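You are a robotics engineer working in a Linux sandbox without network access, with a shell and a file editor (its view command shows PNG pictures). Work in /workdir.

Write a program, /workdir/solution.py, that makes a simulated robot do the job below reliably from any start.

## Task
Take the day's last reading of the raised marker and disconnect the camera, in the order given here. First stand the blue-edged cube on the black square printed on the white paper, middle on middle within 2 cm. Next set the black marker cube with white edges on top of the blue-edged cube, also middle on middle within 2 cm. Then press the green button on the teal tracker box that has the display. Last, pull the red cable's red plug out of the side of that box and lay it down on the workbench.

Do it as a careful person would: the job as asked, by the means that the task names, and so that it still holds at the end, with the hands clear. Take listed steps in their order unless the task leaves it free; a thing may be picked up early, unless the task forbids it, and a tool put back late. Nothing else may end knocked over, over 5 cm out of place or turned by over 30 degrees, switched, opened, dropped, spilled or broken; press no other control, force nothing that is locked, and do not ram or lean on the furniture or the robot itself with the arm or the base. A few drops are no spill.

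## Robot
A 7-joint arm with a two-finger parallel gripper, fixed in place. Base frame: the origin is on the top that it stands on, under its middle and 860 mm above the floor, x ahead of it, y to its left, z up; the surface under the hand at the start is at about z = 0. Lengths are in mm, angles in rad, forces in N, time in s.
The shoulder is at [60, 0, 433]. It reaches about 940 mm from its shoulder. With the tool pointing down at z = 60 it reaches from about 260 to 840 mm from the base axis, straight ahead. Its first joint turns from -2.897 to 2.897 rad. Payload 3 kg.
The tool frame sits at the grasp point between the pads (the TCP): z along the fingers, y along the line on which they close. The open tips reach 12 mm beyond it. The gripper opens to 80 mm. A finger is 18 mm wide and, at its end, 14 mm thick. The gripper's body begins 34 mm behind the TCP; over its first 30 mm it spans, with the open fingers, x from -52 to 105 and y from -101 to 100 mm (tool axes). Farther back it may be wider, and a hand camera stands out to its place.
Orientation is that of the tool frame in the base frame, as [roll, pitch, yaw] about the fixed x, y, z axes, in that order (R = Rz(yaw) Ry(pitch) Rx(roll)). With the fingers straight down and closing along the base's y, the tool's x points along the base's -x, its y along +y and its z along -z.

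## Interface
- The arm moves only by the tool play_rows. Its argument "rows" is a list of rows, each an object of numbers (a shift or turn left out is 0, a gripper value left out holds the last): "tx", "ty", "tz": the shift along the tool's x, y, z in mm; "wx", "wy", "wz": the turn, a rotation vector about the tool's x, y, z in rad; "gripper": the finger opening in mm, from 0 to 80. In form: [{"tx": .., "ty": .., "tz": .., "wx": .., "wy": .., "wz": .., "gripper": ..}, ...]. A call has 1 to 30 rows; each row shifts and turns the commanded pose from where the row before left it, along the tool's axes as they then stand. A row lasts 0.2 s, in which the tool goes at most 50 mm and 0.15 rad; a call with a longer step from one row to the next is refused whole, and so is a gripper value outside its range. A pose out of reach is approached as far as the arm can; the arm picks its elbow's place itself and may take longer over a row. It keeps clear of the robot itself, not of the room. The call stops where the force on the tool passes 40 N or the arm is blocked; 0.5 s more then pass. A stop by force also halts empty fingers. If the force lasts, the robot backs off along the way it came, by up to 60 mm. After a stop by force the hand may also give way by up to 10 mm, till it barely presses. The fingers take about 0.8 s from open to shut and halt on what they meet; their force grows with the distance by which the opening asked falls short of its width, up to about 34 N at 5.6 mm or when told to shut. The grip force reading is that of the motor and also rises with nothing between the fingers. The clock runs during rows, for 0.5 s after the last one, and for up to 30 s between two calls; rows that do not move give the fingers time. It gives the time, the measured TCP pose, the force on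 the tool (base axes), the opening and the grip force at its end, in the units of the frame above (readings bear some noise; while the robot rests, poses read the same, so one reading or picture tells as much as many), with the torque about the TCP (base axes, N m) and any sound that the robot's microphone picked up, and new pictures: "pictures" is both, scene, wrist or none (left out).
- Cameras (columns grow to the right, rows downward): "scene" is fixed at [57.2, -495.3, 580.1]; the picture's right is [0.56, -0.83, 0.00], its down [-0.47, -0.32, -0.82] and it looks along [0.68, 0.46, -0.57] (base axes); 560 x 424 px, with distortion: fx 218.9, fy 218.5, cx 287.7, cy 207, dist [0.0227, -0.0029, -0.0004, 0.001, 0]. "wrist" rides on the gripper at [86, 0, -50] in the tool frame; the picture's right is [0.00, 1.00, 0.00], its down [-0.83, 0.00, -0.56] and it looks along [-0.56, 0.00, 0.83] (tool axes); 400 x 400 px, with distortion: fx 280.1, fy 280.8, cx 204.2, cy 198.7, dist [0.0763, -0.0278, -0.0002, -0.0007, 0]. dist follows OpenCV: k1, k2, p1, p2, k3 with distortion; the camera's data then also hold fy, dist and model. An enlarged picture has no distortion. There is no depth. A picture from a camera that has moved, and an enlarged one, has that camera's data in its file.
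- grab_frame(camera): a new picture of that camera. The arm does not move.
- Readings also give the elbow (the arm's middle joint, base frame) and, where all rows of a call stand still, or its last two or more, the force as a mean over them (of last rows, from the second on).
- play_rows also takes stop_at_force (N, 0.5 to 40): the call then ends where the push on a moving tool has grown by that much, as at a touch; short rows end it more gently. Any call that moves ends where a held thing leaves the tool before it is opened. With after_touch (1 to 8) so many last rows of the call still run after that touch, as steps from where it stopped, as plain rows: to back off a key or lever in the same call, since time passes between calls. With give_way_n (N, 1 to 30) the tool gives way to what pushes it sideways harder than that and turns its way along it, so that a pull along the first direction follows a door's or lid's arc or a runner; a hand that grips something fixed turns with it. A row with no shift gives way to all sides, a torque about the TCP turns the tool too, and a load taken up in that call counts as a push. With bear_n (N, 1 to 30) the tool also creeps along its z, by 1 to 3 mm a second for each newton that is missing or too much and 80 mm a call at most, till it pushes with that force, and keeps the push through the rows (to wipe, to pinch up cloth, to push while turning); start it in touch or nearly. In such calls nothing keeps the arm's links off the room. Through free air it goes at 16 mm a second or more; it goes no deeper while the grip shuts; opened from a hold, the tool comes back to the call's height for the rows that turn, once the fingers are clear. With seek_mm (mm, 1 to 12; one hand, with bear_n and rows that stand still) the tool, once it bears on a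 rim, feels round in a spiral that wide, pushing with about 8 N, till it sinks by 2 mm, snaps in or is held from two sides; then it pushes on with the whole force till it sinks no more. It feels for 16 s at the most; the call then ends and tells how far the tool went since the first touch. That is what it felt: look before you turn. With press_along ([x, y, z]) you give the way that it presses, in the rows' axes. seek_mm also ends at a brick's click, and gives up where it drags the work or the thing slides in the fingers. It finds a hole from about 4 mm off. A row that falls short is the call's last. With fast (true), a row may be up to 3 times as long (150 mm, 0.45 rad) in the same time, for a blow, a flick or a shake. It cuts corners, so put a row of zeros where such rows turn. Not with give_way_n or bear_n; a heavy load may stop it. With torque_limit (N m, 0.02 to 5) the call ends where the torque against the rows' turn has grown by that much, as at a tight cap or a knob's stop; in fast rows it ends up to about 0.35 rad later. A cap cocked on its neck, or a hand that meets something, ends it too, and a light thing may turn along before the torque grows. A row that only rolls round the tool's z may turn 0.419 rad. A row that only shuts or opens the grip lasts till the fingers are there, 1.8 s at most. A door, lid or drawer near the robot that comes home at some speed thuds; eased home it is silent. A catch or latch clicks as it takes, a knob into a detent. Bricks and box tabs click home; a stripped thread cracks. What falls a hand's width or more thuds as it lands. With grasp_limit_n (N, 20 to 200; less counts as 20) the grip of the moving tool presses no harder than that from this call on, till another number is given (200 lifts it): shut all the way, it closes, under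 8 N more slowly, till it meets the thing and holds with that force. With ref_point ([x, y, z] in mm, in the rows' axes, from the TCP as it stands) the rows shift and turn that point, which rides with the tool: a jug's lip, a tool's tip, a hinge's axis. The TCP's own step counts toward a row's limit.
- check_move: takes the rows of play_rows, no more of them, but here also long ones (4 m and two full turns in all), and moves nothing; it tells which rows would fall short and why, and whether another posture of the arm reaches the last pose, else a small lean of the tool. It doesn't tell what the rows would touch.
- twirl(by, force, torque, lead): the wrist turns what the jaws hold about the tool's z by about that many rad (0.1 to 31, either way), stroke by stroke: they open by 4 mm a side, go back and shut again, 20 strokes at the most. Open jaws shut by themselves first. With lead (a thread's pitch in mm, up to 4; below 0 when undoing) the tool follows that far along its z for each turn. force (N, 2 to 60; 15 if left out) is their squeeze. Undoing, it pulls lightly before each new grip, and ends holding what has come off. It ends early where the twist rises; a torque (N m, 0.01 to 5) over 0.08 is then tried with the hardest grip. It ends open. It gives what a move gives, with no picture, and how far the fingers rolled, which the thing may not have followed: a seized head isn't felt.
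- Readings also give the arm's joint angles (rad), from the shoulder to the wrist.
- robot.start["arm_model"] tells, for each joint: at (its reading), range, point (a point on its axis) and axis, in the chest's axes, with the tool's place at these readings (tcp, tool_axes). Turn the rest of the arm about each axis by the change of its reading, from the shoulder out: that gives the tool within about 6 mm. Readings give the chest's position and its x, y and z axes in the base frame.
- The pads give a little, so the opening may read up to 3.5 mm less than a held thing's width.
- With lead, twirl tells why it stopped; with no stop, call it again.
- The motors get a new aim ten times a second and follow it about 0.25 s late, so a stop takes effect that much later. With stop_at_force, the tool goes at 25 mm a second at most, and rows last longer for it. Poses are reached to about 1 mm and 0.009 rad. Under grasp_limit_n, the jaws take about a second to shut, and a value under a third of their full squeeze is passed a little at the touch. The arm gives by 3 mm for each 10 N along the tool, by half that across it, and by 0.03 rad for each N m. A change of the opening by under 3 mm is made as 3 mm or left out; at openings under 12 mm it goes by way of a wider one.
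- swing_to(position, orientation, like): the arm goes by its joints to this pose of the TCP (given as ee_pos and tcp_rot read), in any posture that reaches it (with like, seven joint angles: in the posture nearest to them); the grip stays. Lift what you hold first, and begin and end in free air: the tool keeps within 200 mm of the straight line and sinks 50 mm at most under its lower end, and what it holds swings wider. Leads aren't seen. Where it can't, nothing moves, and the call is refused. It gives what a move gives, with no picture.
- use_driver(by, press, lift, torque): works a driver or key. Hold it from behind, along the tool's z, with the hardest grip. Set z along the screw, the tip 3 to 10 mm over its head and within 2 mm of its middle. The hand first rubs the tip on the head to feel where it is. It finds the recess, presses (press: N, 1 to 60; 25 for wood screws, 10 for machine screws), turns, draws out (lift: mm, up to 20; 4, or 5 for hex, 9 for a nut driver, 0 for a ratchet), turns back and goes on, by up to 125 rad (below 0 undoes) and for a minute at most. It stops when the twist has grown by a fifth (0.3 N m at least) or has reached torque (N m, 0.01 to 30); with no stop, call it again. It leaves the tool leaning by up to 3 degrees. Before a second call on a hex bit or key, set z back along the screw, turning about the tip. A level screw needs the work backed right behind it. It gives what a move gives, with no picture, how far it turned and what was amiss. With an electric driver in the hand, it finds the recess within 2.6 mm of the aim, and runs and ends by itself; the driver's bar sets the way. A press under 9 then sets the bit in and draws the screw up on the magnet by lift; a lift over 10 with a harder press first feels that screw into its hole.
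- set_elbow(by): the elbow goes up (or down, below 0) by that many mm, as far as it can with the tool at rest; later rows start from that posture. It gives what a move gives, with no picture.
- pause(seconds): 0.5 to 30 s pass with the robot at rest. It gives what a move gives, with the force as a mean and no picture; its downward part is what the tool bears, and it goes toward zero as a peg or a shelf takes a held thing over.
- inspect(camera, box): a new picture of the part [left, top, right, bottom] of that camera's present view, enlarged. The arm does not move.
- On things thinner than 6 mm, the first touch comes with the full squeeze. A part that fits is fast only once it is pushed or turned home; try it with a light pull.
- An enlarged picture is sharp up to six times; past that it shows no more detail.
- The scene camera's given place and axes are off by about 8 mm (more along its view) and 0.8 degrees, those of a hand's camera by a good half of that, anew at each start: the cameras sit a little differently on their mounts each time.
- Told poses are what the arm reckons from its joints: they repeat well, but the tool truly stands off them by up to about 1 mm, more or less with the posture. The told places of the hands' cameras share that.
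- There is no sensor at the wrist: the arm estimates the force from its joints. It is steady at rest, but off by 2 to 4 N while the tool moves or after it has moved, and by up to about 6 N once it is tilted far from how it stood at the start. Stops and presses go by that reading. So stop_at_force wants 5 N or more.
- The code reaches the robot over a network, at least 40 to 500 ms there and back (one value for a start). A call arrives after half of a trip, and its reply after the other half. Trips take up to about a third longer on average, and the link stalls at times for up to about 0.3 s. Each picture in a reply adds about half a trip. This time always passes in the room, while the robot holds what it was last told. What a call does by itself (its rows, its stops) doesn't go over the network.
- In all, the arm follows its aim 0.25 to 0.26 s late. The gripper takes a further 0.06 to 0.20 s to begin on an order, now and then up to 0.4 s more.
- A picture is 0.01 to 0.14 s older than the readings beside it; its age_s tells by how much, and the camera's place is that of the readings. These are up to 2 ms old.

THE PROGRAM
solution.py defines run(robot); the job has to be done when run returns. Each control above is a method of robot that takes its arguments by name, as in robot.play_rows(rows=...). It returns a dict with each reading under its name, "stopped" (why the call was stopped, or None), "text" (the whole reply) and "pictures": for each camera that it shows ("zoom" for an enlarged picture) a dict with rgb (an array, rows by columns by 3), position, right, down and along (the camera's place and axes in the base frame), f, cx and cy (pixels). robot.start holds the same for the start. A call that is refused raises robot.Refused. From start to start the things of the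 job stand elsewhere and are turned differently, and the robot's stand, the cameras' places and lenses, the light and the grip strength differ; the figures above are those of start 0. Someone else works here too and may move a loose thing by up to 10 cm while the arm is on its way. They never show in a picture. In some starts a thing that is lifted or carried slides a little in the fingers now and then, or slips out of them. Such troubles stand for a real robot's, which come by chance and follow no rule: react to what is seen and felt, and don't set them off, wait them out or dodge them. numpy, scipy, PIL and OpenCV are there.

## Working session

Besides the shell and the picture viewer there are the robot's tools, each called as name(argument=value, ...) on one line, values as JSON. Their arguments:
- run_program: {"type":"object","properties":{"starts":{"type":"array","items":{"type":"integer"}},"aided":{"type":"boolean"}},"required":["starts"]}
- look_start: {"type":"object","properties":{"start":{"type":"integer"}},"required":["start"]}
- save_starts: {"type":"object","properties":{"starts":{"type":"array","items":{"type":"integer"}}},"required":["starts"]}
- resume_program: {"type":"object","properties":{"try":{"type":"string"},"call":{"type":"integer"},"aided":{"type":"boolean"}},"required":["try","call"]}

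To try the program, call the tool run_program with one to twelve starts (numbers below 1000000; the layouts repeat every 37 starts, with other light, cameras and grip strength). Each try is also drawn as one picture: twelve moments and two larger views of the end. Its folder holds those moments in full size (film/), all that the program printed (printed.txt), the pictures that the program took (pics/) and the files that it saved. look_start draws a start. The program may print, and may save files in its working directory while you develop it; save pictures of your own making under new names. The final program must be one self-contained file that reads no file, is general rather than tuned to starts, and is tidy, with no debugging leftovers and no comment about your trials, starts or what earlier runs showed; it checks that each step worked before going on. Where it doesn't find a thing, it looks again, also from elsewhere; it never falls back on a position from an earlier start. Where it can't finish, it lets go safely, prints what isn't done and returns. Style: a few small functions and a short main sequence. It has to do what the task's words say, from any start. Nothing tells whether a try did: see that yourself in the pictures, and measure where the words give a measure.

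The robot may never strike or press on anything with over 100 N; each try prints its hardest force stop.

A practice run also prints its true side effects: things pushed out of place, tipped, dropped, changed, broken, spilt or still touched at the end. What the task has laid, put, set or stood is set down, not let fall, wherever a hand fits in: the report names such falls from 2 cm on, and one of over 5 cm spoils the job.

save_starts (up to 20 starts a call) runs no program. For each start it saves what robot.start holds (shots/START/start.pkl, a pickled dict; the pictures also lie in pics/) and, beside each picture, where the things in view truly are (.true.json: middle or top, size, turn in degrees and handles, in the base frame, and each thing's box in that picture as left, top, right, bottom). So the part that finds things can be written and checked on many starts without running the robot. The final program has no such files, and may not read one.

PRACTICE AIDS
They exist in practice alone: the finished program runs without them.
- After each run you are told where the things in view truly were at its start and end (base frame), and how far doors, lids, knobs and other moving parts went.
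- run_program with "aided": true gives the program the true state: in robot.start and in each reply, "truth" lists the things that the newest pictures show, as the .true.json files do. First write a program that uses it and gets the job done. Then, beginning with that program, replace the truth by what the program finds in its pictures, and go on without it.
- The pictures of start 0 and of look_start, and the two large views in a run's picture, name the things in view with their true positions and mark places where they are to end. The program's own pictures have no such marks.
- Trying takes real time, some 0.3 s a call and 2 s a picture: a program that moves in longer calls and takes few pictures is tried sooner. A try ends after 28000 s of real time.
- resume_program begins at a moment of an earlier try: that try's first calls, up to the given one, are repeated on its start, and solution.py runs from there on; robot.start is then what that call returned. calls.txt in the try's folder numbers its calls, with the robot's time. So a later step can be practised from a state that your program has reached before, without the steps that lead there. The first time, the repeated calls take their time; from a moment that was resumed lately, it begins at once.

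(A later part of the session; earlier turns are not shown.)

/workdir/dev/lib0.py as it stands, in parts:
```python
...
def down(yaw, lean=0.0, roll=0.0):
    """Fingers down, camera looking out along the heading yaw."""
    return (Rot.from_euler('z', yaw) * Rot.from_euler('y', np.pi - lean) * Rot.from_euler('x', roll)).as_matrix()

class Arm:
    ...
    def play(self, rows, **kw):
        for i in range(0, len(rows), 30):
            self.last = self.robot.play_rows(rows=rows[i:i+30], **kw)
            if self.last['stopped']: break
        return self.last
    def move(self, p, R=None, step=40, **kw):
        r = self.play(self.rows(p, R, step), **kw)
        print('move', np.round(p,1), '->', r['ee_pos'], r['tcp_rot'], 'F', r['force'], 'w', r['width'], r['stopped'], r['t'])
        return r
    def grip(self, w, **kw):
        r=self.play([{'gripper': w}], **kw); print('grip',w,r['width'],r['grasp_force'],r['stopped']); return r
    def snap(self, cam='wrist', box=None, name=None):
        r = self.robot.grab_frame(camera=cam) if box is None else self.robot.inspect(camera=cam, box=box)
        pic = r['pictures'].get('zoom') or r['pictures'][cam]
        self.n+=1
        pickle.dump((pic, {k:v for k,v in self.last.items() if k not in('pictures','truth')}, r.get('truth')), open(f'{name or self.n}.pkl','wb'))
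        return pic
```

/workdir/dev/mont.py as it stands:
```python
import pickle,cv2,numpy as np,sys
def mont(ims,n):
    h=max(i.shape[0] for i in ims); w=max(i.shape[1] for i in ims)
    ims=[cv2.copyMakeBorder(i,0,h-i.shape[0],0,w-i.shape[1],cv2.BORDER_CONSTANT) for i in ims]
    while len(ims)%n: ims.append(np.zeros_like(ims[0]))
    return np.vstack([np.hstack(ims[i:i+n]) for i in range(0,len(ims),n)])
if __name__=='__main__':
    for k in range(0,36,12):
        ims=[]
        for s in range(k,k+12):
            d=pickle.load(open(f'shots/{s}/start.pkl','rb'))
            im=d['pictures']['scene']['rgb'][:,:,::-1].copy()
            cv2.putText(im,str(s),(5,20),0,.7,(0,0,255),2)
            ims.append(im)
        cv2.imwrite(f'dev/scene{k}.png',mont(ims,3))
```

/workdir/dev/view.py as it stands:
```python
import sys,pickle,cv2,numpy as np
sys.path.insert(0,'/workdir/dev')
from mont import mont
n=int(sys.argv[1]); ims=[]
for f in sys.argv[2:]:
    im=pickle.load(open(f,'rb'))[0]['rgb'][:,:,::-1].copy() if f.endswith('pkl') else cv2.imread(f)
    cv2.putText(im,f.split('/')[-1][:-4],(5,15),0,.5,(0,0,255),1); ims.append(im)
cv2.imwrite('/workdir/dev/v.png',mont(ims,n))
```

View /workdir/dev/v1.png

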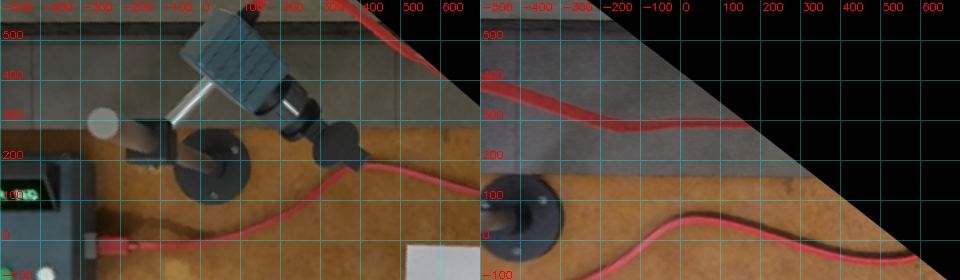

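```bash
cd /workdir; sed -e "s/\"joints allow[^]]*\]//" -e "s/'stopped in row.*//" runs/006_start0/printed.txt | grep -v "^    {'stopped': None.*xxx" | cut -c1-330 | awk '/^move|^grip/ || /sound|heard|mean/' | head -70; cd runs/006_start0;  python3 ../../dev/view.py 4 b_pre.pkl b_held.pkl m_held.pkl m_low.pkl stack.pkl btn0.pkl plug0.pkl plug1.pkl disp0.pkl disp1.pkl disp2.pkl plug1s.pkl plug2.pkl plug2s.pkl plug3.pkl plug3s.pkl
```

```text
move [ 483 -200  150] -> [482.0, -200.2, 149.8] [3.141, -0.002, 2.777] F [-1.7, -0.8, -0.8] w 80.0 None 2.4
move [ 483 -200   30] -> [484.3, -199.6, 30.3] [3.141, -0.002, 2.777] F [-1.3, -1.6, -1.2] w 80.0 None 3.5
grip 0 39.5 34.0 None
    {'stopped': None, 't': 5.3, 'ee_pos': [484.2, -199.9, 30.3], 'tcp_rot': [3.141, -0.002, 2.773], 'force': [-1.4, -0.4, -1.1], 'mean force': [-1.28, -0.69, -1.32], 'torque': [-0.06, -0.17, -0.09], 'width': 39.5, 'grasp_force': 34.0, }
    {'stopped': None, 't': 6.1, 'ee_pos': [484.2, -199.9, 30.3], 'tcp_rot': [3.141, -0.002, 2.773], 'force': [-1.5, -0.4, -1.1], 'mean force': [-1.49, -0.44, -1.09], 'torque': [-0.06, -0.14, -0.11], 'width': 39.5, 'grasp_force': 33.9, }
move [ 483 -200   90] -> [481.8, -200.0, 89.1] [-3.141, 0.005, 2.772] F [-1.3, -0.7, -1.6] w 39.5 None 7.0
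move [ 742 -182   90] -> [742.6, -181.4, 90.3] [-3.14, 0.0, 2.358] F [-1.6, -0.7, -0.5] w 39.5 None 9.0
move [ 742 -182   40] -> [742.7, -181.8, 40.4] [3.14, 0.002, 2.356] F [-0.5, -1.1, 0.1] w 39.5 None 10.1
move [ 742 -182   22] -> [742.1, -181.3, 30.6] [3.14, -0.002, 2.356] F [-0.2, -1.4, 0.8] w 39.5 stopped in row 6: the force on the tool changed by as much as was asked; the commanded pose now lies on the row's line, as far along as the tool got 12.0
grip 80 79.4 0.1 None
    {'stopped': None, 't': 13.2, 'ee_pos': [740.9, -181.7, 30.6], 'tcp_rot': [3.14, -0.002, 2.356], 'force': [0.2, -0.4, -0.2], 'mean force': [0.17, -0.57, -0.08], 'torque': [-0.06, 0.1, -0.03], 'width': 79.4, 'grasp_force': 0.1, }
move [ 742 -182  190] -> [742.9, -182.0, 189.5] [3.14, -0.002, 2.356] F [-1.1, 0.0, 0.3] w 79.4 None 14.7
move [ 561 -494  150] -> [561.5, -494.4, 151.4] [3.138, 0.0, -3.0] F [-0.3, -1.0, -0.7] w 79.4 None 17.3
move [ 561 -494   36] -> [561.5, -495.1, 36.6] [-3.138, 0.002, -3.004] F [0.0, -0.5, -0.6] w 79.4 None 18.6
grip 0 49.8 33.7 None
    {'stopped': None, 't': 20.4, 'ee_pos': [561.5, -495.0, 36.4], 'tcp_rot': [-3.136, 0.002, -3.004], 'force': [-0.1, -0.4, -0.3], 'mean force': [-0.04, -0.45, -0.42], 'torque': [-0.1, 0.11, -0.1], 'width': 49.8, 'grasp_force': 33.7, }
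    {'stopped': None, 't': 21.2, 'ee_pos': [561.5, -495.0, 36.4], 'tcp_rot': [-3.136, 0.002, -3.004], 'force': [0.0, -0.5, -0.5], 'mean force': [-0.09, -0.46, -0.4], 'torque': [-0.11, 0.11, -0.12], 'width': 49.8, 'grasp_force': 34.1, }
move [ 561 -494  136] -> [561.0, -492.5, 135.3] [3.14, 0.0, -3.002] F [0.7, -1.2, -1.8] w 49.8 None 22.4
move [ 742 -182  136] -> [741.0, -183.9, 135.4] [-3.14, 0.003, 2.358] F [-1.1, -0.2, -1.2] w 49.8 None 25.6
move [ 742 -182   86] -> [741.9, -180.4, 85.5] [-3.138, -0.002, 2.356] F [-0.7, -0.6, -1.2] w 49.8 None 27.4
move [ 742 -182   68] -> [742.4, -181.4, 76.9] [-3.136, 0.0, 2.356] F [-0.3, -0.7, -0.2] w 49.8 stopped in row 6: the force on the tool changed by as much as was asked; the commanded pose now lies on the row's line, as far along as the tool got 29.3
grip 80 79.6 0.0 None
    {'stopped': None, 't': 30.3, 'ee_pos': [742.4, -181.4, 76.8], 'tcp_rot': [-3.136, -0.002, 2.358], 'force': [-0.3, -0.6, -0.2], 'mean force': [-0.26, -0.62, -0.12], 'torque': [0.0, 0.01, -0.05], 'width': 79.6, 'grasp_force': 0.0, }
move [ 742 -182  190] -> [741.4, -182.9, 189.3] [3.138, 0.001, 2.356] F [-1.6, -0.2, -1.2] w 79.6 None 31.5
move [500   0 200] -> [499.3, 1.1, 200.0] [3.14, 0.004, -3.138] F [-1.1, -0.9, -0.9] w 79.6 None 33.8
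move [351. 337. 190.] -> [353.4, 337.4, 191.8] [3.138, -0.002, -2.36] F [0.2, -1.8, 0.0] w 79.6 None 36.3
grip 0 0.0 25.6 None
move [351. 337. 105.] -> [351.6, 336.5, 104.4] [-3.137, 0.0, -2.362] F [-0.5, -1.4, 0.0] w 0.0 None 39.3
move [351. 337.  80.] -> [349.6, 338.5, 89.4] [3.141, 0.002, -2.353] F [-2.1, -0.3, 1.8] w 0.6 stopped in row 11: the force on the tool passed its limit at 40 N (the readings are from after the stop); the commanded pose is now the measured one 42.0
    {'stopped': None, 't': 43.0, 'ee_pos': [349.1, 339.3, 89.3], 'tcp_rot': [3.14, 0.003, -2.351], 'force': [-4.4, 4.3, 1.6], 'mean force': [-4.61, 3.24, 1.03], 'torque': [-0.27, -0.03, 0.05], 'width': 1.3, 'grasp_force': 5.1, , 'heard': 'click, click, click, click', 'stops so far': '1, the hardest at 40 N'}
move [351. 337. 190.] -> [348.5, 340.0, 91.3] [3.138, 0.004, -2.351] F [-1.2, 0.2, 0.6] w 1.1 stopped in row 2: the force on the tool passed its limit at 40 N (the readings are from after the stop); the commanded pose is now the measured one 43.9
grip 45 25.8 0.1 stopped in row 1: the force on the tool passed its limit at 40 N (the readings are from after the stop); the commanded pose is now the measured one
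move [416.1 256.4 150. ] -> [416.6, 256.4, 150.2] [-3.137, 0.206, -0.782] F [-0.9, -0.2, -1.2] w 25.8 None 48.2
move [444.3 284.7 100. ] -> [444.4, 284.0, 99.0] [3.142, 0.198, -0.791] F [-0.2, 0.2, -0.5] w 25.8 None 49.2
move [444.3 284.7  34. ] -> [444.4, 284.0, 33.6] [3.142, 0.197, -0.782] F [0.8, -0.3, -1.0] w 25.8 None 52.7
grip 0 19.4 33.9 None
    {'stopped': None, 't': 53.6, 'ee_pos': [444.3, 283.9, 33.6], 'tcp_rot': [3.142, 0.197, -0.782], 'force': [0.5, -0.6, -0.6], 'mean force': [0.58, -0.54, -0.73], 'torque': [-0.12, 0.11, 0.19], 'width': 19.4, 'grasp_force': 33.9, , 'stops so far': '3, the hardest at 40 N'}
move [447.9 281.1  34. ] -> [444.4, 283.9, 33.5] [3.141, 0.203, -0.782] F [-5.6, 4.5, -0.1] w 19.4 None 54.9
move [451.4 277.6  34. ] -> [455.1, 275.0, 34.4] [-3.142, 0.199, -0.787] F [-0.5, -1.2, -1.0] w 19.4 None 56.2
    {'stopped': None, 't': 56.2, 'ee_pos': [455.1, 275.0, 34.4], 'tcp_rot': [-3.142, 0.199, -0.787], 'force': [-0.5, -1.2, -1.0], 'torque': [-0.22, 0.13, 0.0], 'width': 19.4, 'grasp_force': 33.8, , 'heard': 'pop', 'stops so far': '3, the hardest at 40 N'}
move [454.9 274.1  34. ] -> [454.2, 274.3, 34.3] [-3.142, 0.199, -0.787] F [-0.8, -0.1, -1.4] w 19.4 None 57.0
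move [458.5 270.5  34. ] -> [458.3, 270.0, 34.0] [-3.142, 0.199, -0.787] F [-0.8, -0.6, -0.4] w 19.4 None 58.2
move [462. 267.  34.] -> [462.8, 267.0, 33.9] [-3.142, 0.199, -0.787] F [-1.0, -0.1, -0.4] w 19.4 None 59.1
move [465.6 263.5  34. ] -> [464.8, 263.3, 33.9] [-3.142, 0.199, -0.787] F [0.1, 0.0, 0.5] w 19.4 None 60.1
move [454.9 252.9   5. ] -> [458.4, 256.4, 14.2] [-3.14, 0.195, -0.784] F [-0.7, 0.5, 1.2] w 19.4 stopped in row 11: the force on the tool changed by as much as was asked; the commanded pose now lies on the row's line, as far along as the tool got 63.1
grip 45 45.2 0.0 stopped in row 1: the force on the tool passed its limit at 40 N (the readings are from after the stop); the commanded pose is now the measured one
move [459.2 256.4 133.5] -> [458.2, 255.9, 133.8] [-3.136, 0.199, -0.784] F [-0.2, 0.2, -1.9] w 26.2 None 65.4
```

View /workdir/dev/v.png

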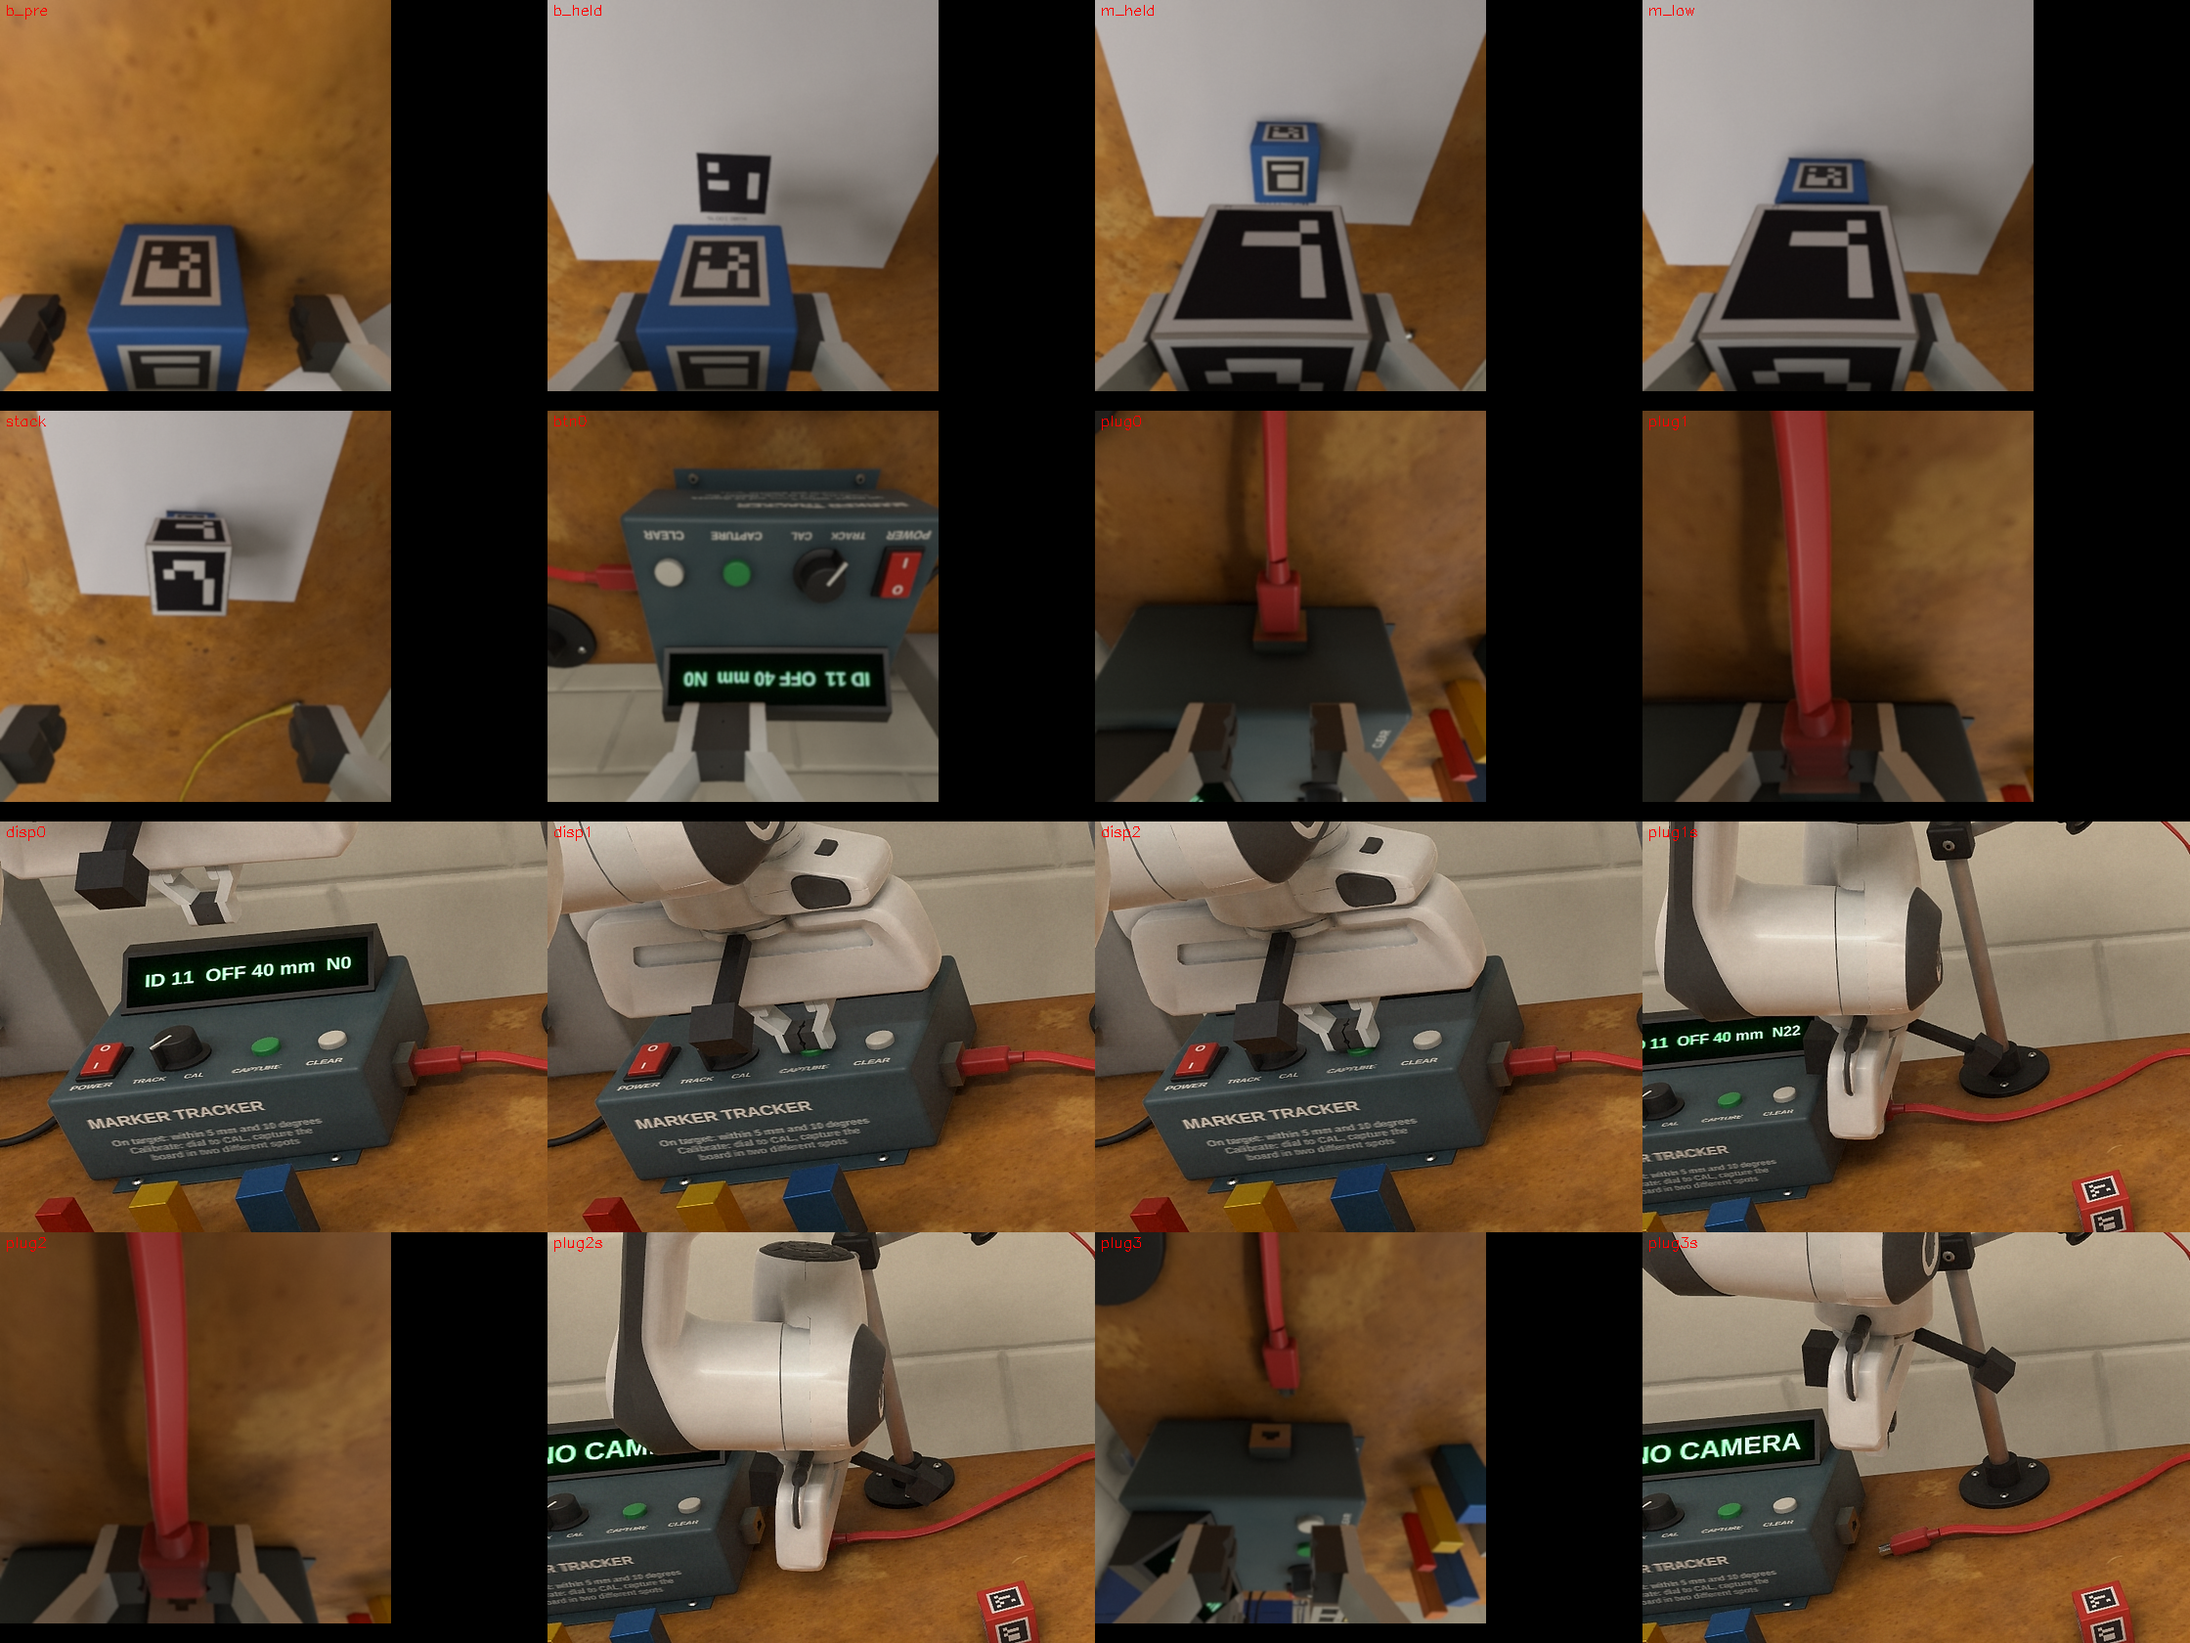

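```bash
cd /workdir; grep -n "heard" runs/006_start0/printed.txt | grep -o "'t': [0-9.]*\|'heard': '[^']*'" | paste - -; sed -n 24,34p runs/006_start0/calls.txt; cat > dev/x4.py <<'E'
def run(robot):
    a = Arm(robot)
    ez=np.array([0,0,1.])
    def say(r): print('   ', {k:(v[:60] if isinstance(v,str) else v) for k,v in r.items() if k in ('stopped','ee_pos','force','mean force','width','heard','t','stops so far')})
    ex=np.array([.7071,-.7071,0]); ey=np.array([.7071,.7071,0])
    B=np.array([351,337,80.])
    for n,(w,off,lean,roll,F) in enumerate([(0,8,0,0,5),(0,11,0,.2,5),(20,17,0,0,5),(20,20,0,.2,5),(0,0,.4,0,5)]):
        R=down(np.pi/4,lean,roll); a.move(B+60*ez,R); a.grip(w)
        tip=R@np.array([0,off,12.]); 
        if lean: tip=R@np.array([7,off,12.])
        low=(R@np.array([0,off,12.]))[2]<(R@np.array([0,-off,12.]))[2]+1e-6
        if not low: tip=R@np.array([0,-off,12.])
        P=B-tip
        a.move(P+10*ez,R); a.play([{}])
        up=R.T@ez*6
        rows=a.rows(P-6*ez,R,step=1.5)+[dict(tx=up[0],ty=up[1],tz=up[2])]*3
        print('variant',n,P); r=a.play(rows,stop_at_force=F,after_touch=3); say(r); print(r['text'][:300].replace('\n',' | '))
        say(a.move(B+110*ez,down(np.pi/4))); a.snap('scene',[100,170,200,245],f'disp{n}')
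E
cat dev/lib0.py dev/x4.py > solution.py
```

```text
't': 42.0	'heard': 'click, click, click, click'
't': 43.0	'heard': 'click, click, click, click'
't': 43.9	'heard': 'click, click, click, click'
't': 56.2	'heard': 'pop'
24 29.3 s play_rows
25 30.3 s play_rows
26 31.5 s play_rows
27 31.5 s grab_frame
28 33.8 s play_rows
29 36.3 s play_rows
30 37.9 s play_rows
31 38.0 s inspect
32 38.1 s grab_frame
33 39.3 s play_rows
34 42.0 s play_rows
```

resume_program(try="006_start0", call=32)

```text
start 0: the program ran to its end; ended at 81 s after 35 calls; force stops 0; side effects: clear key was pressed out of turn; picture: runs/007_start0/film.png
truly, at the start (base frame, mm): test cube middle [483.0, -200.0, 20.0], turned -21.0 degrees; printed target top [742.0, -182.0, 0.0], turned -45.0 degrees; marker cube middle [561.0, -494.0, 25.0], turned 8.0 degrees; camera plug middle [441.0, 287.0, 30.0], turned 45.0 degrees; test cube middle [366.0, -54.0, 30.0], turned -20.0 degrees
truly, at the end (base frame, mm): test cube middle [742.0, -182.0, 20.0], turned -46.0 degrees; printed target top [741.0, -182.0, 0.0], turned -45.0 degrees; marker cube middle [741.0, -179.0, 65.0], turned -45.0 degrees; capture button middle [351.0, 337.0, 76.0], slid to -0.0 (shut 0.0, open 3.0); camera plug middle [441.0, 287.0, 30.0], turned 45.0 degrees; mode dial middle [312.0, 375.0, 84.0], turned to 0.0 degrees (shut 0.0, open 60.0); clear button middle [382.0, 306.0, 76.0], slid to -0.0 (shut 0.0, open 3.0); tracker power switch middle [277.0, 410.0, 81.0], turned to 7.0 degrees (shut -7.0, open 7.0); square peg middle [279.0, 224.0, 30.0], turned -40.0 degrees; square peg middle [233.0, 269.0, 30.0], turned -45.0 degrees; square peg middle [194.0, 308.0, 30.0], turned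 -50.0 degrees; tracker cord middle [235.0, 527.0, 20.0]; peg block middle [143.0, 197.0, 17.0], turned -45.0 degrees; calibration board middle [263.0, 62.0, 9.0], turned -41.0 degrees; focus ring middle [671.0, 224.0, 273.0], turned to 60.0 degrees (shut 0.0, open 120.0); test cube middle [472.0, 24.0, 20.0], turned -33.0 degrees
truly, parts that move: lens cover turns from 0 (shut) to 170 (open) degrees: 170 at the start, 170 to 170 on the way, 170 at the end; focus ring turns from 0 (shut) to 120 (open) degrees: 60 at the start, 60 to 60 on the way, 60 at the end; mode dial turns from 0 (shut) to 60 (open) degrees: 0 at the start, 0 to 0 on the way, 0 at the end; tracker power switch turns from -7 (shut) to 7 (open) degrees: 7 at the start, 7 to 7 on the way, 7 at the end; capture button slides from 0 (shut) to 3 (open) mm: -0 at the start, -0 to -0 on the way, -0 at the end; clear button slides from 0 (shut) to 3 (open) mm: -0 at the start, -0 to -0 on the way, -0 at the end
[-0.7, 0.0, -0.6], 'width': 19.9, 'heard': 'click, click'}
t: 62.4 | ee_pos: [362.9, 324.9, 108.0] | tcp_rot: [3.138, 0.003, -2.356] | force: [-0.7, 0.0, -0.6] | torque: [-0.14, -0.08, -0.17] | width: 19.9 | grasp_force: 0.1 | joint angles: [0.696, 0.457, 0.082, 2.524, -0.199, 0.161, 0.182] | elbow: [218.8, 141.9, 679.9] | joints allow a turn about the tool's z of: [2.793, -
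move [351. 337. 190.] -> [351.6, 337.5, 190.3] [-3.138, -0.005, -2.356] F [0.1, -1.1, -1.0] w 19.9 None 63.6
    {'stopped': None, 't': 63.6, 'ee_pos': [351.6, 337.5, 190.3], 'force': [0.1, -1.1, -1.0], 'width': 19.9}
move [351. 337. 140.] -> [351.6, 336.6, 139.9] [-2.943, 0.001, -2.353] F [-1.1, -1.0, -0.3] w 19.9 None 64.8
grip 20 19.9 0.0 None
move [363.2 324.8 105.7] -> [363.0, 325.0, 105.4] [-2.943, 0.0, -2.355] F [-0.5, -1.6, 0.3] w 19.9 None 66.3
variant 3 [363.17446929 324.82553071  95.73418555]
    {'stopped': None, 't': 70.8, 'ee_pos': [362.5, 324.8, 105.5], 'force': [-0.9, -0.6, -1.0], 'width': 19.9, 'heard': 'click'}
t: 70.8 | ee_pos: [362.5, 324.8, 105.5] | tcp_rot: [-2.943, 0.002, -2.363] | force: [-0.9, -0.6, -1.0] | torque: [-0.23, -0.2, -0.17] | width: 19.9 | grasp_force: 0.0 | joint angles: [0.93, 0.468, -0.124, 2.477, -0.613, 0.251, 0.637] | elbow: [196.9, 167.1, 677.9] | joints allow a turn about the tool's z of: [2.793, 
move [351. 337. 190.] -> [350.9, 337.9, 189.6] [-3.138, 0.002, -2.351] F [-0.7, -1.1, -1.6] w 19.9 None 72.0
    {'stopped': None, 't': 72.0, 'ee_pos': [350.9, 337.9, 189.6], 'force': [-0.7, -1.1, -1.6], 'width': 19.9}
move [351. 337. 140.] -> [351.0, 336.9, 140.7] [3.141, 0.393, -2.356] F [-1.3, -0.8, -0.9] w 19.9 None 73.5
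grip 0 0.0 26.7 None
move [352.3 338.3 103.8] -> [351.7, 338.0, 103.5] [3.135, 0.403, -2.36] F [-0.3, -0.1, -1.6] w 0.0 None 75.2
variant 4 [352.25469512 338.25469512  93.77866032]
    {'stopped': None, 't': 79.9, 'ee_pos': [352.0, 338.9, 109.9], 'force': [-0.9, 0.4, -2.1], 'width': 0.0, 'heard': 'click'}
t: 79.9 | ee_pos: [352.0, 338.9, 109.9] | tcp_rot: [-3.138, 0.402, -2.356] | force: [-0.9, 0.4, -2.1] | torque: [-0.18, -0.05, -0.04] | width: 0.0 | grasp_force: 26.5 | joint angles: [1.216, 0.604, -0.391, 2.656, -0.326, -0.508, 0.468] | elbow: [173.0, 216.0, 649.9] | joints allow a turn about the tool's z of: [2.618
move [351. 337. 190.] -> [350.9, 336.3, 189.4] [3.14, 0.002, -2.358] F [0.2, -0.5, -1.4] w 0.0 None 81.3
    {'stopped': None, 't': 81.3, 'ee_pos': [350.9, 336.3, 189.4], 'force': [0.2, -0.5, -1.4], 'width': 0.0}
```

```bash
cd /workdir; grep -A1 "^variant" runs/007_start0/printed.txt | cut -c1-250; cd runs/007_start0; python3 - <<'E'
import pickle,cv2,numpy as np
ims=[pickle.load(open(f'disp{n}.pkl','rb'))[0]['rgb'][90:200,110:420,::-1] for n in range(5)]
cv2.imwrite('/workdir/dev/v.png',np.hstack(ims))
E
```

```text
variant 0 [356.65685425 331.34314575  92.        ]
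    {'stopped': None, 't': 45.1, 'ee_pos': [356.8, 332.3, 108.2], 'force': [-1.1, -0.6, -1.6], 'width': 0.0, 'heard': 'click, click, click'}
--
variant 1 [356.93736378 331.06263622  93.94616157]
    {'stopped': None, 't': 53.6, 'ee_pos': [357.0, 330.9, 103.0], 'force': [-0.4, -0.6, -1.0], 'width': 0.0, 'heard': 'click'}
--
variant 2 [363.02081528 324.97918472  92.        ]
    {'stopped': None, 't': 62.4, 'ee_pos': [362.9, 324.9, 108.0], 'force': [-0.7, 0.0, -0.6], 'width': 19.9, 'heard': 'click, click'}
--
variant 3 [363.17446929 324.82553071  95.73418555]
    {'stopped': None, 't': 70.8, 'ee_pos': [362.5, 324.8, 105.5], 'force': [-0.9, -0.6, -1.0], 'width': 19.9, 'heard': 'click'}
--
variant 4 [352.25469512 338.25469512  93.77866032]
    {'stopped': None, 't': 79.9, 'ee_pos': [352.0, 338.9, 109.9], 'force': [-0.9, 0.4, -2.1], 'width': 0.0, 'heard': 'click'}
```

View /workdir/dev/v.png

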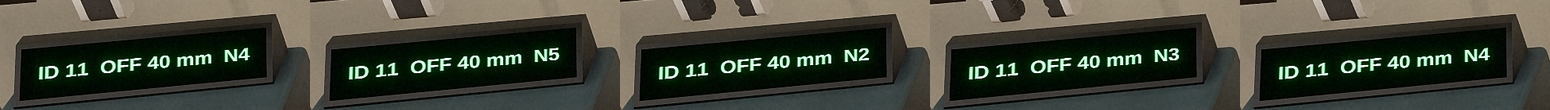

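```bash
cd /workdir; cat > dev/x4.py <<'E'
def run(robot):
    a = Arm(robot)
    import builtins
    ez=np.array([0,0,1.])
    rng=np.random.default_rng(0)
    B=np.array([351,337,80.])
    for n,(yaw,lean,roll,off,F) in enumerate([(.8,.3,0,0,6),(.8,.45,0,0,6),(1.5,.6,0,0,6),(.8,.3,.2,11,6),(1.5,.5,.2,11,6),(.8,.3,0,0,10)]):
        R=down(yaw,lean,roll); a.play(a.rows(B+60*ez,R))
        tip=min((R@np.array([sx*7,sy*off,12.]) for sx in(1,-1) for sy in (1,-1)),key=lambda v:v[2])
        for k in range(4):
            P=B-tip+np.r_[rng.uniform(-2,2,2),0]
            a.play(a.rows(P+8*ez,R)); a.play([{}])
            up=R.T@ez*6
            rows=a.rows(P-7*ez,R,step=1.5)+[dict(tx=up[0],ty=up[1],tz=up[2])]*3
            r=a.play(rows,stop_at_force=F,after_touch=3)
            print('variant',n,round(r['ee_pos'][2]-18-P[2],1),r.get('heard'),r['stopped'],r.get('stops so far'),r['t'])
            if n==0 and k==0: print(r['text'][250:])
        a.play(a.rows(B+110*ez,down(np.pi/4))); a.snap('scene',[100,170,200,245],f'disp{n}')
E
cat dev/lib0.py dev/x4.py > solution.py
```

```text
(no output)
```

resume_program(try="006_start0", call=32)

```text
start 0: the program ran to its end; ended at 178 s after 90 calls; force stops 2, the hardest at 40 N; side effects: none; picture: runs/008_start0/film.png
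truly, at the start (base frame, mm): test cube middle [483.0, -200.0, 20.0], turned -21.0 degrees; printed target top [742.0, -182.0, 0.0], turned -45.0 degrees; marker cube middle [561.0, -494.0, 25.0], turned 8.0 degrees; camera plug middle [441.0, 287.0, 30.0], turned 45.0 degrees; test cube middle [366.0, -54.0, 30.0], turned -20.0 degrees
truly, at the end (base frame, mm): test cube middle [742.0, -182.0, 20.0], turned -46.0 degrees; printed target top [741.0, -182.0, 0.0], turned -45.0 degrees; marker cube middle [741.0, -179.0, 65.0], turned -45.0 degrees; capture button middle [351.0, 337.0, 76.0], slid to -0.0 (shut 0.0, open 3.0); camera plug middle [441.0, 287.0, 30.0], turned 45.0 degrees; mode dial middle [312.0, 375.0, 84.0], turned to 0.0 degrees (shut 0.0, open 60.0); clear button middle [382.0, 306.0, 76.0], slid to -0.0 (shut 0.0, open 3.0); tracker power switch middle [277.0, 410.0, 81.0], turned to 7.0 degrees (shut -7.0, open 7.0); square peg middle [279.0, 224.0, 30.0], turned -40.0 degrees; square peg middle [233.0, 269.0, 30.0], turned -45.0 degrees; square peg middle [194.0, 308.0, 30.0], turned -50.0 degrees; tracker cord middle [235.0, 527.0, 20.0]; tracker plug middle [228.0, 582.0, 99.0], turned -45.0 degrees; peg block middle [143.0, 197.0, 17.0], turned -45.0 degrees; calibration board middle [263.0, 62.0, 9.0], turned -41.0 degrees; focus ring middle [671.0, 224.0, 273.0], turned to 60.0 degrees (shut 0.0, open 120.0)
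truly, parts that move: capture button slides from 0 (shut) to 3 (open) mm: -0 at the start, -0 to 3 on the way, -0 at the end; mode dial turns from 0 (shut) to 60 (open) degrees: 0 at the start, 0 to 0 on the way, 0 at the end; clear button slides from 0 (shut) to 3 (open) mm: -0 at the start, -0 to -0 on the way, -0 at the end; tracker power switch turns from -7 (shut) to 7 (open) degrees: 7 at the start, 7 to 7 on the way, 7 at the end; focus ring turns from 0 (shut) to 120 (open) degrees: 60 at the start, 60 to 60 on the way, 60 at the end
variant 0 -2.9 click None None 44.5
oints allow a turn about the tool's z of: [3.142, -4.887]
a touch in row 10; it went on from row 11
chest position: [-0.0, -0.0, 433.0]
chest axes: [[1.0, 0.0, 0.0], [0.0, 1.0, 0.0], [0.0, 0.0, 1.0]]
heard: click
variant 0 -19.9 click, click, click, click stopped in row 10: the force on the tool passed its limit at 40 N (the readings are from after the stop); the commanded pose is now the measured one 1, the hardest at 40 N 48.7
variant 0 -2.3 click None 1, the hardest at 40 N 53.7
variant 0 -2.5 click None 1, the hardest at 40 N 59.1
variant 1 -6.3 None None 1, the hardest at 40 N 65.0
variant 1 -1.5 None None 1, the hardest at 40 N 70.5
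variant 1 -8.7 None None 1, the hardest at 40 N 73.4
variant 1 -14.1 None None 1, the hardest at 40 N 76.9
variant 2 -1.5 click None 1, the hardest at 40 N 86.0
variant 2 -2.1 click None 1, the hardest at 40 N 91.1
variant 2 -1.8 click None 1, the hardest at 40 N 96.3
variant 2 -1.6 click None 1, the hardest at 40 N 101.5
variant 3 -2.5 click None 1, the hardest at 40 N 110.4
variant 3 -2.4 click None 1, the hardest at 40 N 115.4
variant 3 -2.4 click None 1, the hardest at 40 N 120.7
variant 3 -2.4 click None 1, the hardest at 40 N 126.1
variant 4 -2.8 click None 1, the hardest at 40 N 136.8
variant 4 -2.3 click None 1, the hardest at 40 N 142.0
variant 4 -2.1 click None 1, the hardest at 40 N 147.3
variant 4 -2.2 click None 1, the hardest at 40 N 152.7
variant 5 -8.2 click None 1, the hardest at 40 N 161.4
variant 5 -2.4 click None 1, the hardest at 40 N 166.9
variant 5 -2.6 click None 1, the hardest at 40 N 172.4
variant 5 -20.2 click, click stopped in row 10: the force on the tool passed its limit at 40 N (the readings are from after the stop); the commanded pose is now the measured one 2, the hardest at 40 N 176.4
```

save_starts(starts=[100,101,102,103,104,105,106,107,108,109,110,111,112,113,114,115,116,117,118,119])

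```text
shots/100: start.pkl, pics/000_scene.true.json, pics/000_wrist.true.json
shots/101: start.pkl, pics/000_scene.true.json, pics/000_wrist.true.json
shots/102: start.pkl, pics/000_scene.true.json, pics/000_wrist.true.json
shots/103: start.pkl, pics/000_scene.true.json, pics/000_wrist.true.json
shots/104: start.pkl, pics/000_scene.true.json, pics/000_wrist.true.json
shots/105: start.pkl, pics/000_scene.true.json, pics/000_wrist.true.json
shots/106: start.pkl, pics/000_scene.true.json, pics/000_wrist.true.json
shots/107: start.pkl, pics/000_scene.true.json, pics/000_wrist.true.json
shots/108: start.pkl, pics/000_scene.true.json, pics/000_wrist.true.json
shots/109: start.pkl, pics/000_scene.true.json, pics/000_wrist.true.json
shots/110: start.pkl, pics/000_scene.true.json, pics/000_wrist.true.json
shots/111: start.pkl, pics/000_scene.true.json, pics/000_wrist.true.json
shots/112: start.pkl, pics/000_scene.true.json, pics/000_wrist.true.json
shots/113: start.pkl, pics/000_scene.true.json, pics/000_wrist.true.json
shots/114: start.pkl, pics/000_scene.true.json, pics/000_wrist.true.json
shots/115: start.pkl, pics/000_scene.true.json, pics/000_wrist.true.json
shots/116: start.pkl, pics/000_scene.true.json, pics/000_wrist.true.json
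shots/117: start.pkl, pics/000_scene.true.json, pics/000_wrist.true.json
shots/118: start.pkl, pics/000_scene.true.json, pics/000_wrist.true.json
shots/119: start.pkl, pics/000_scene.true.json, pics/000_wrist.true.json
```

save_starts(starts=[120,121,122,123,124,125,126,127,128,129,130,131,132,133,134,135,136,137,138,139])

```text
shots/120: start.pkl, pics/000_scene.true.json, pics/000_wrist.true.json
shots/121: start.pkl, pics/000_scene.true.json, pics/000_wrist.true.json
shots/122: start.pkl, pics/000_scene.true.json, pics/000_wrist.true.json
shots/123: start.pkl, pics/000_scene.true.json, pics/000_wrist.true.json
shots/124: start.pkl, pics/000_scene.true.json, pics/000_wrist.true.json
shots/125: start.pkl, pics/000_scene.true.json, pics/000_wrist.true.json
shots/126: start.pkl, pics/000_scene.true.json, pics/000_wrist.true.json
shots/127: start.pkl, pics/000_scene.true.json, pics/000_wrist.true.json
shots/128: start.pkl, pics/000_scene.true.json, pics/000_wrist.true.json
shots/129: start.pkl, pics/000_scene.true.json, pics/000_wrist.true.json
shots/130: start.pkl, pics/000_scene.true.json, pics/000_wrist.true.json
shots/131: start.pkl, pics/000_scene.true.json, pics/000_wrist.true.json
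shots/132: start.pkl, pics/000_scene.true.json, pics/000_wrist.true.json
shots/133: start.pkl, pics/000_scene.true.json, pics/000_wrist.true.json
shots/134: start.pkl, pics/000_scene.true.json, pics/000_wrist.true.json
shots/135: start.pkl, pics/000_scene.true.json, pics/000_wrist.true.json
shots/136: start.pkl, pics/000_scene.true.json, pics/000_wrist.true.json
shots/137: start.pkl, pics/000_scene.true.json, pics/000_wrist.true.json
shots/138: start.pkl, pics/000_scene.true.json, pics/000_wrist.true.json
shots/139: start.pkl, pics/000_scene.true.json, pics/000_wrist.true.json
```

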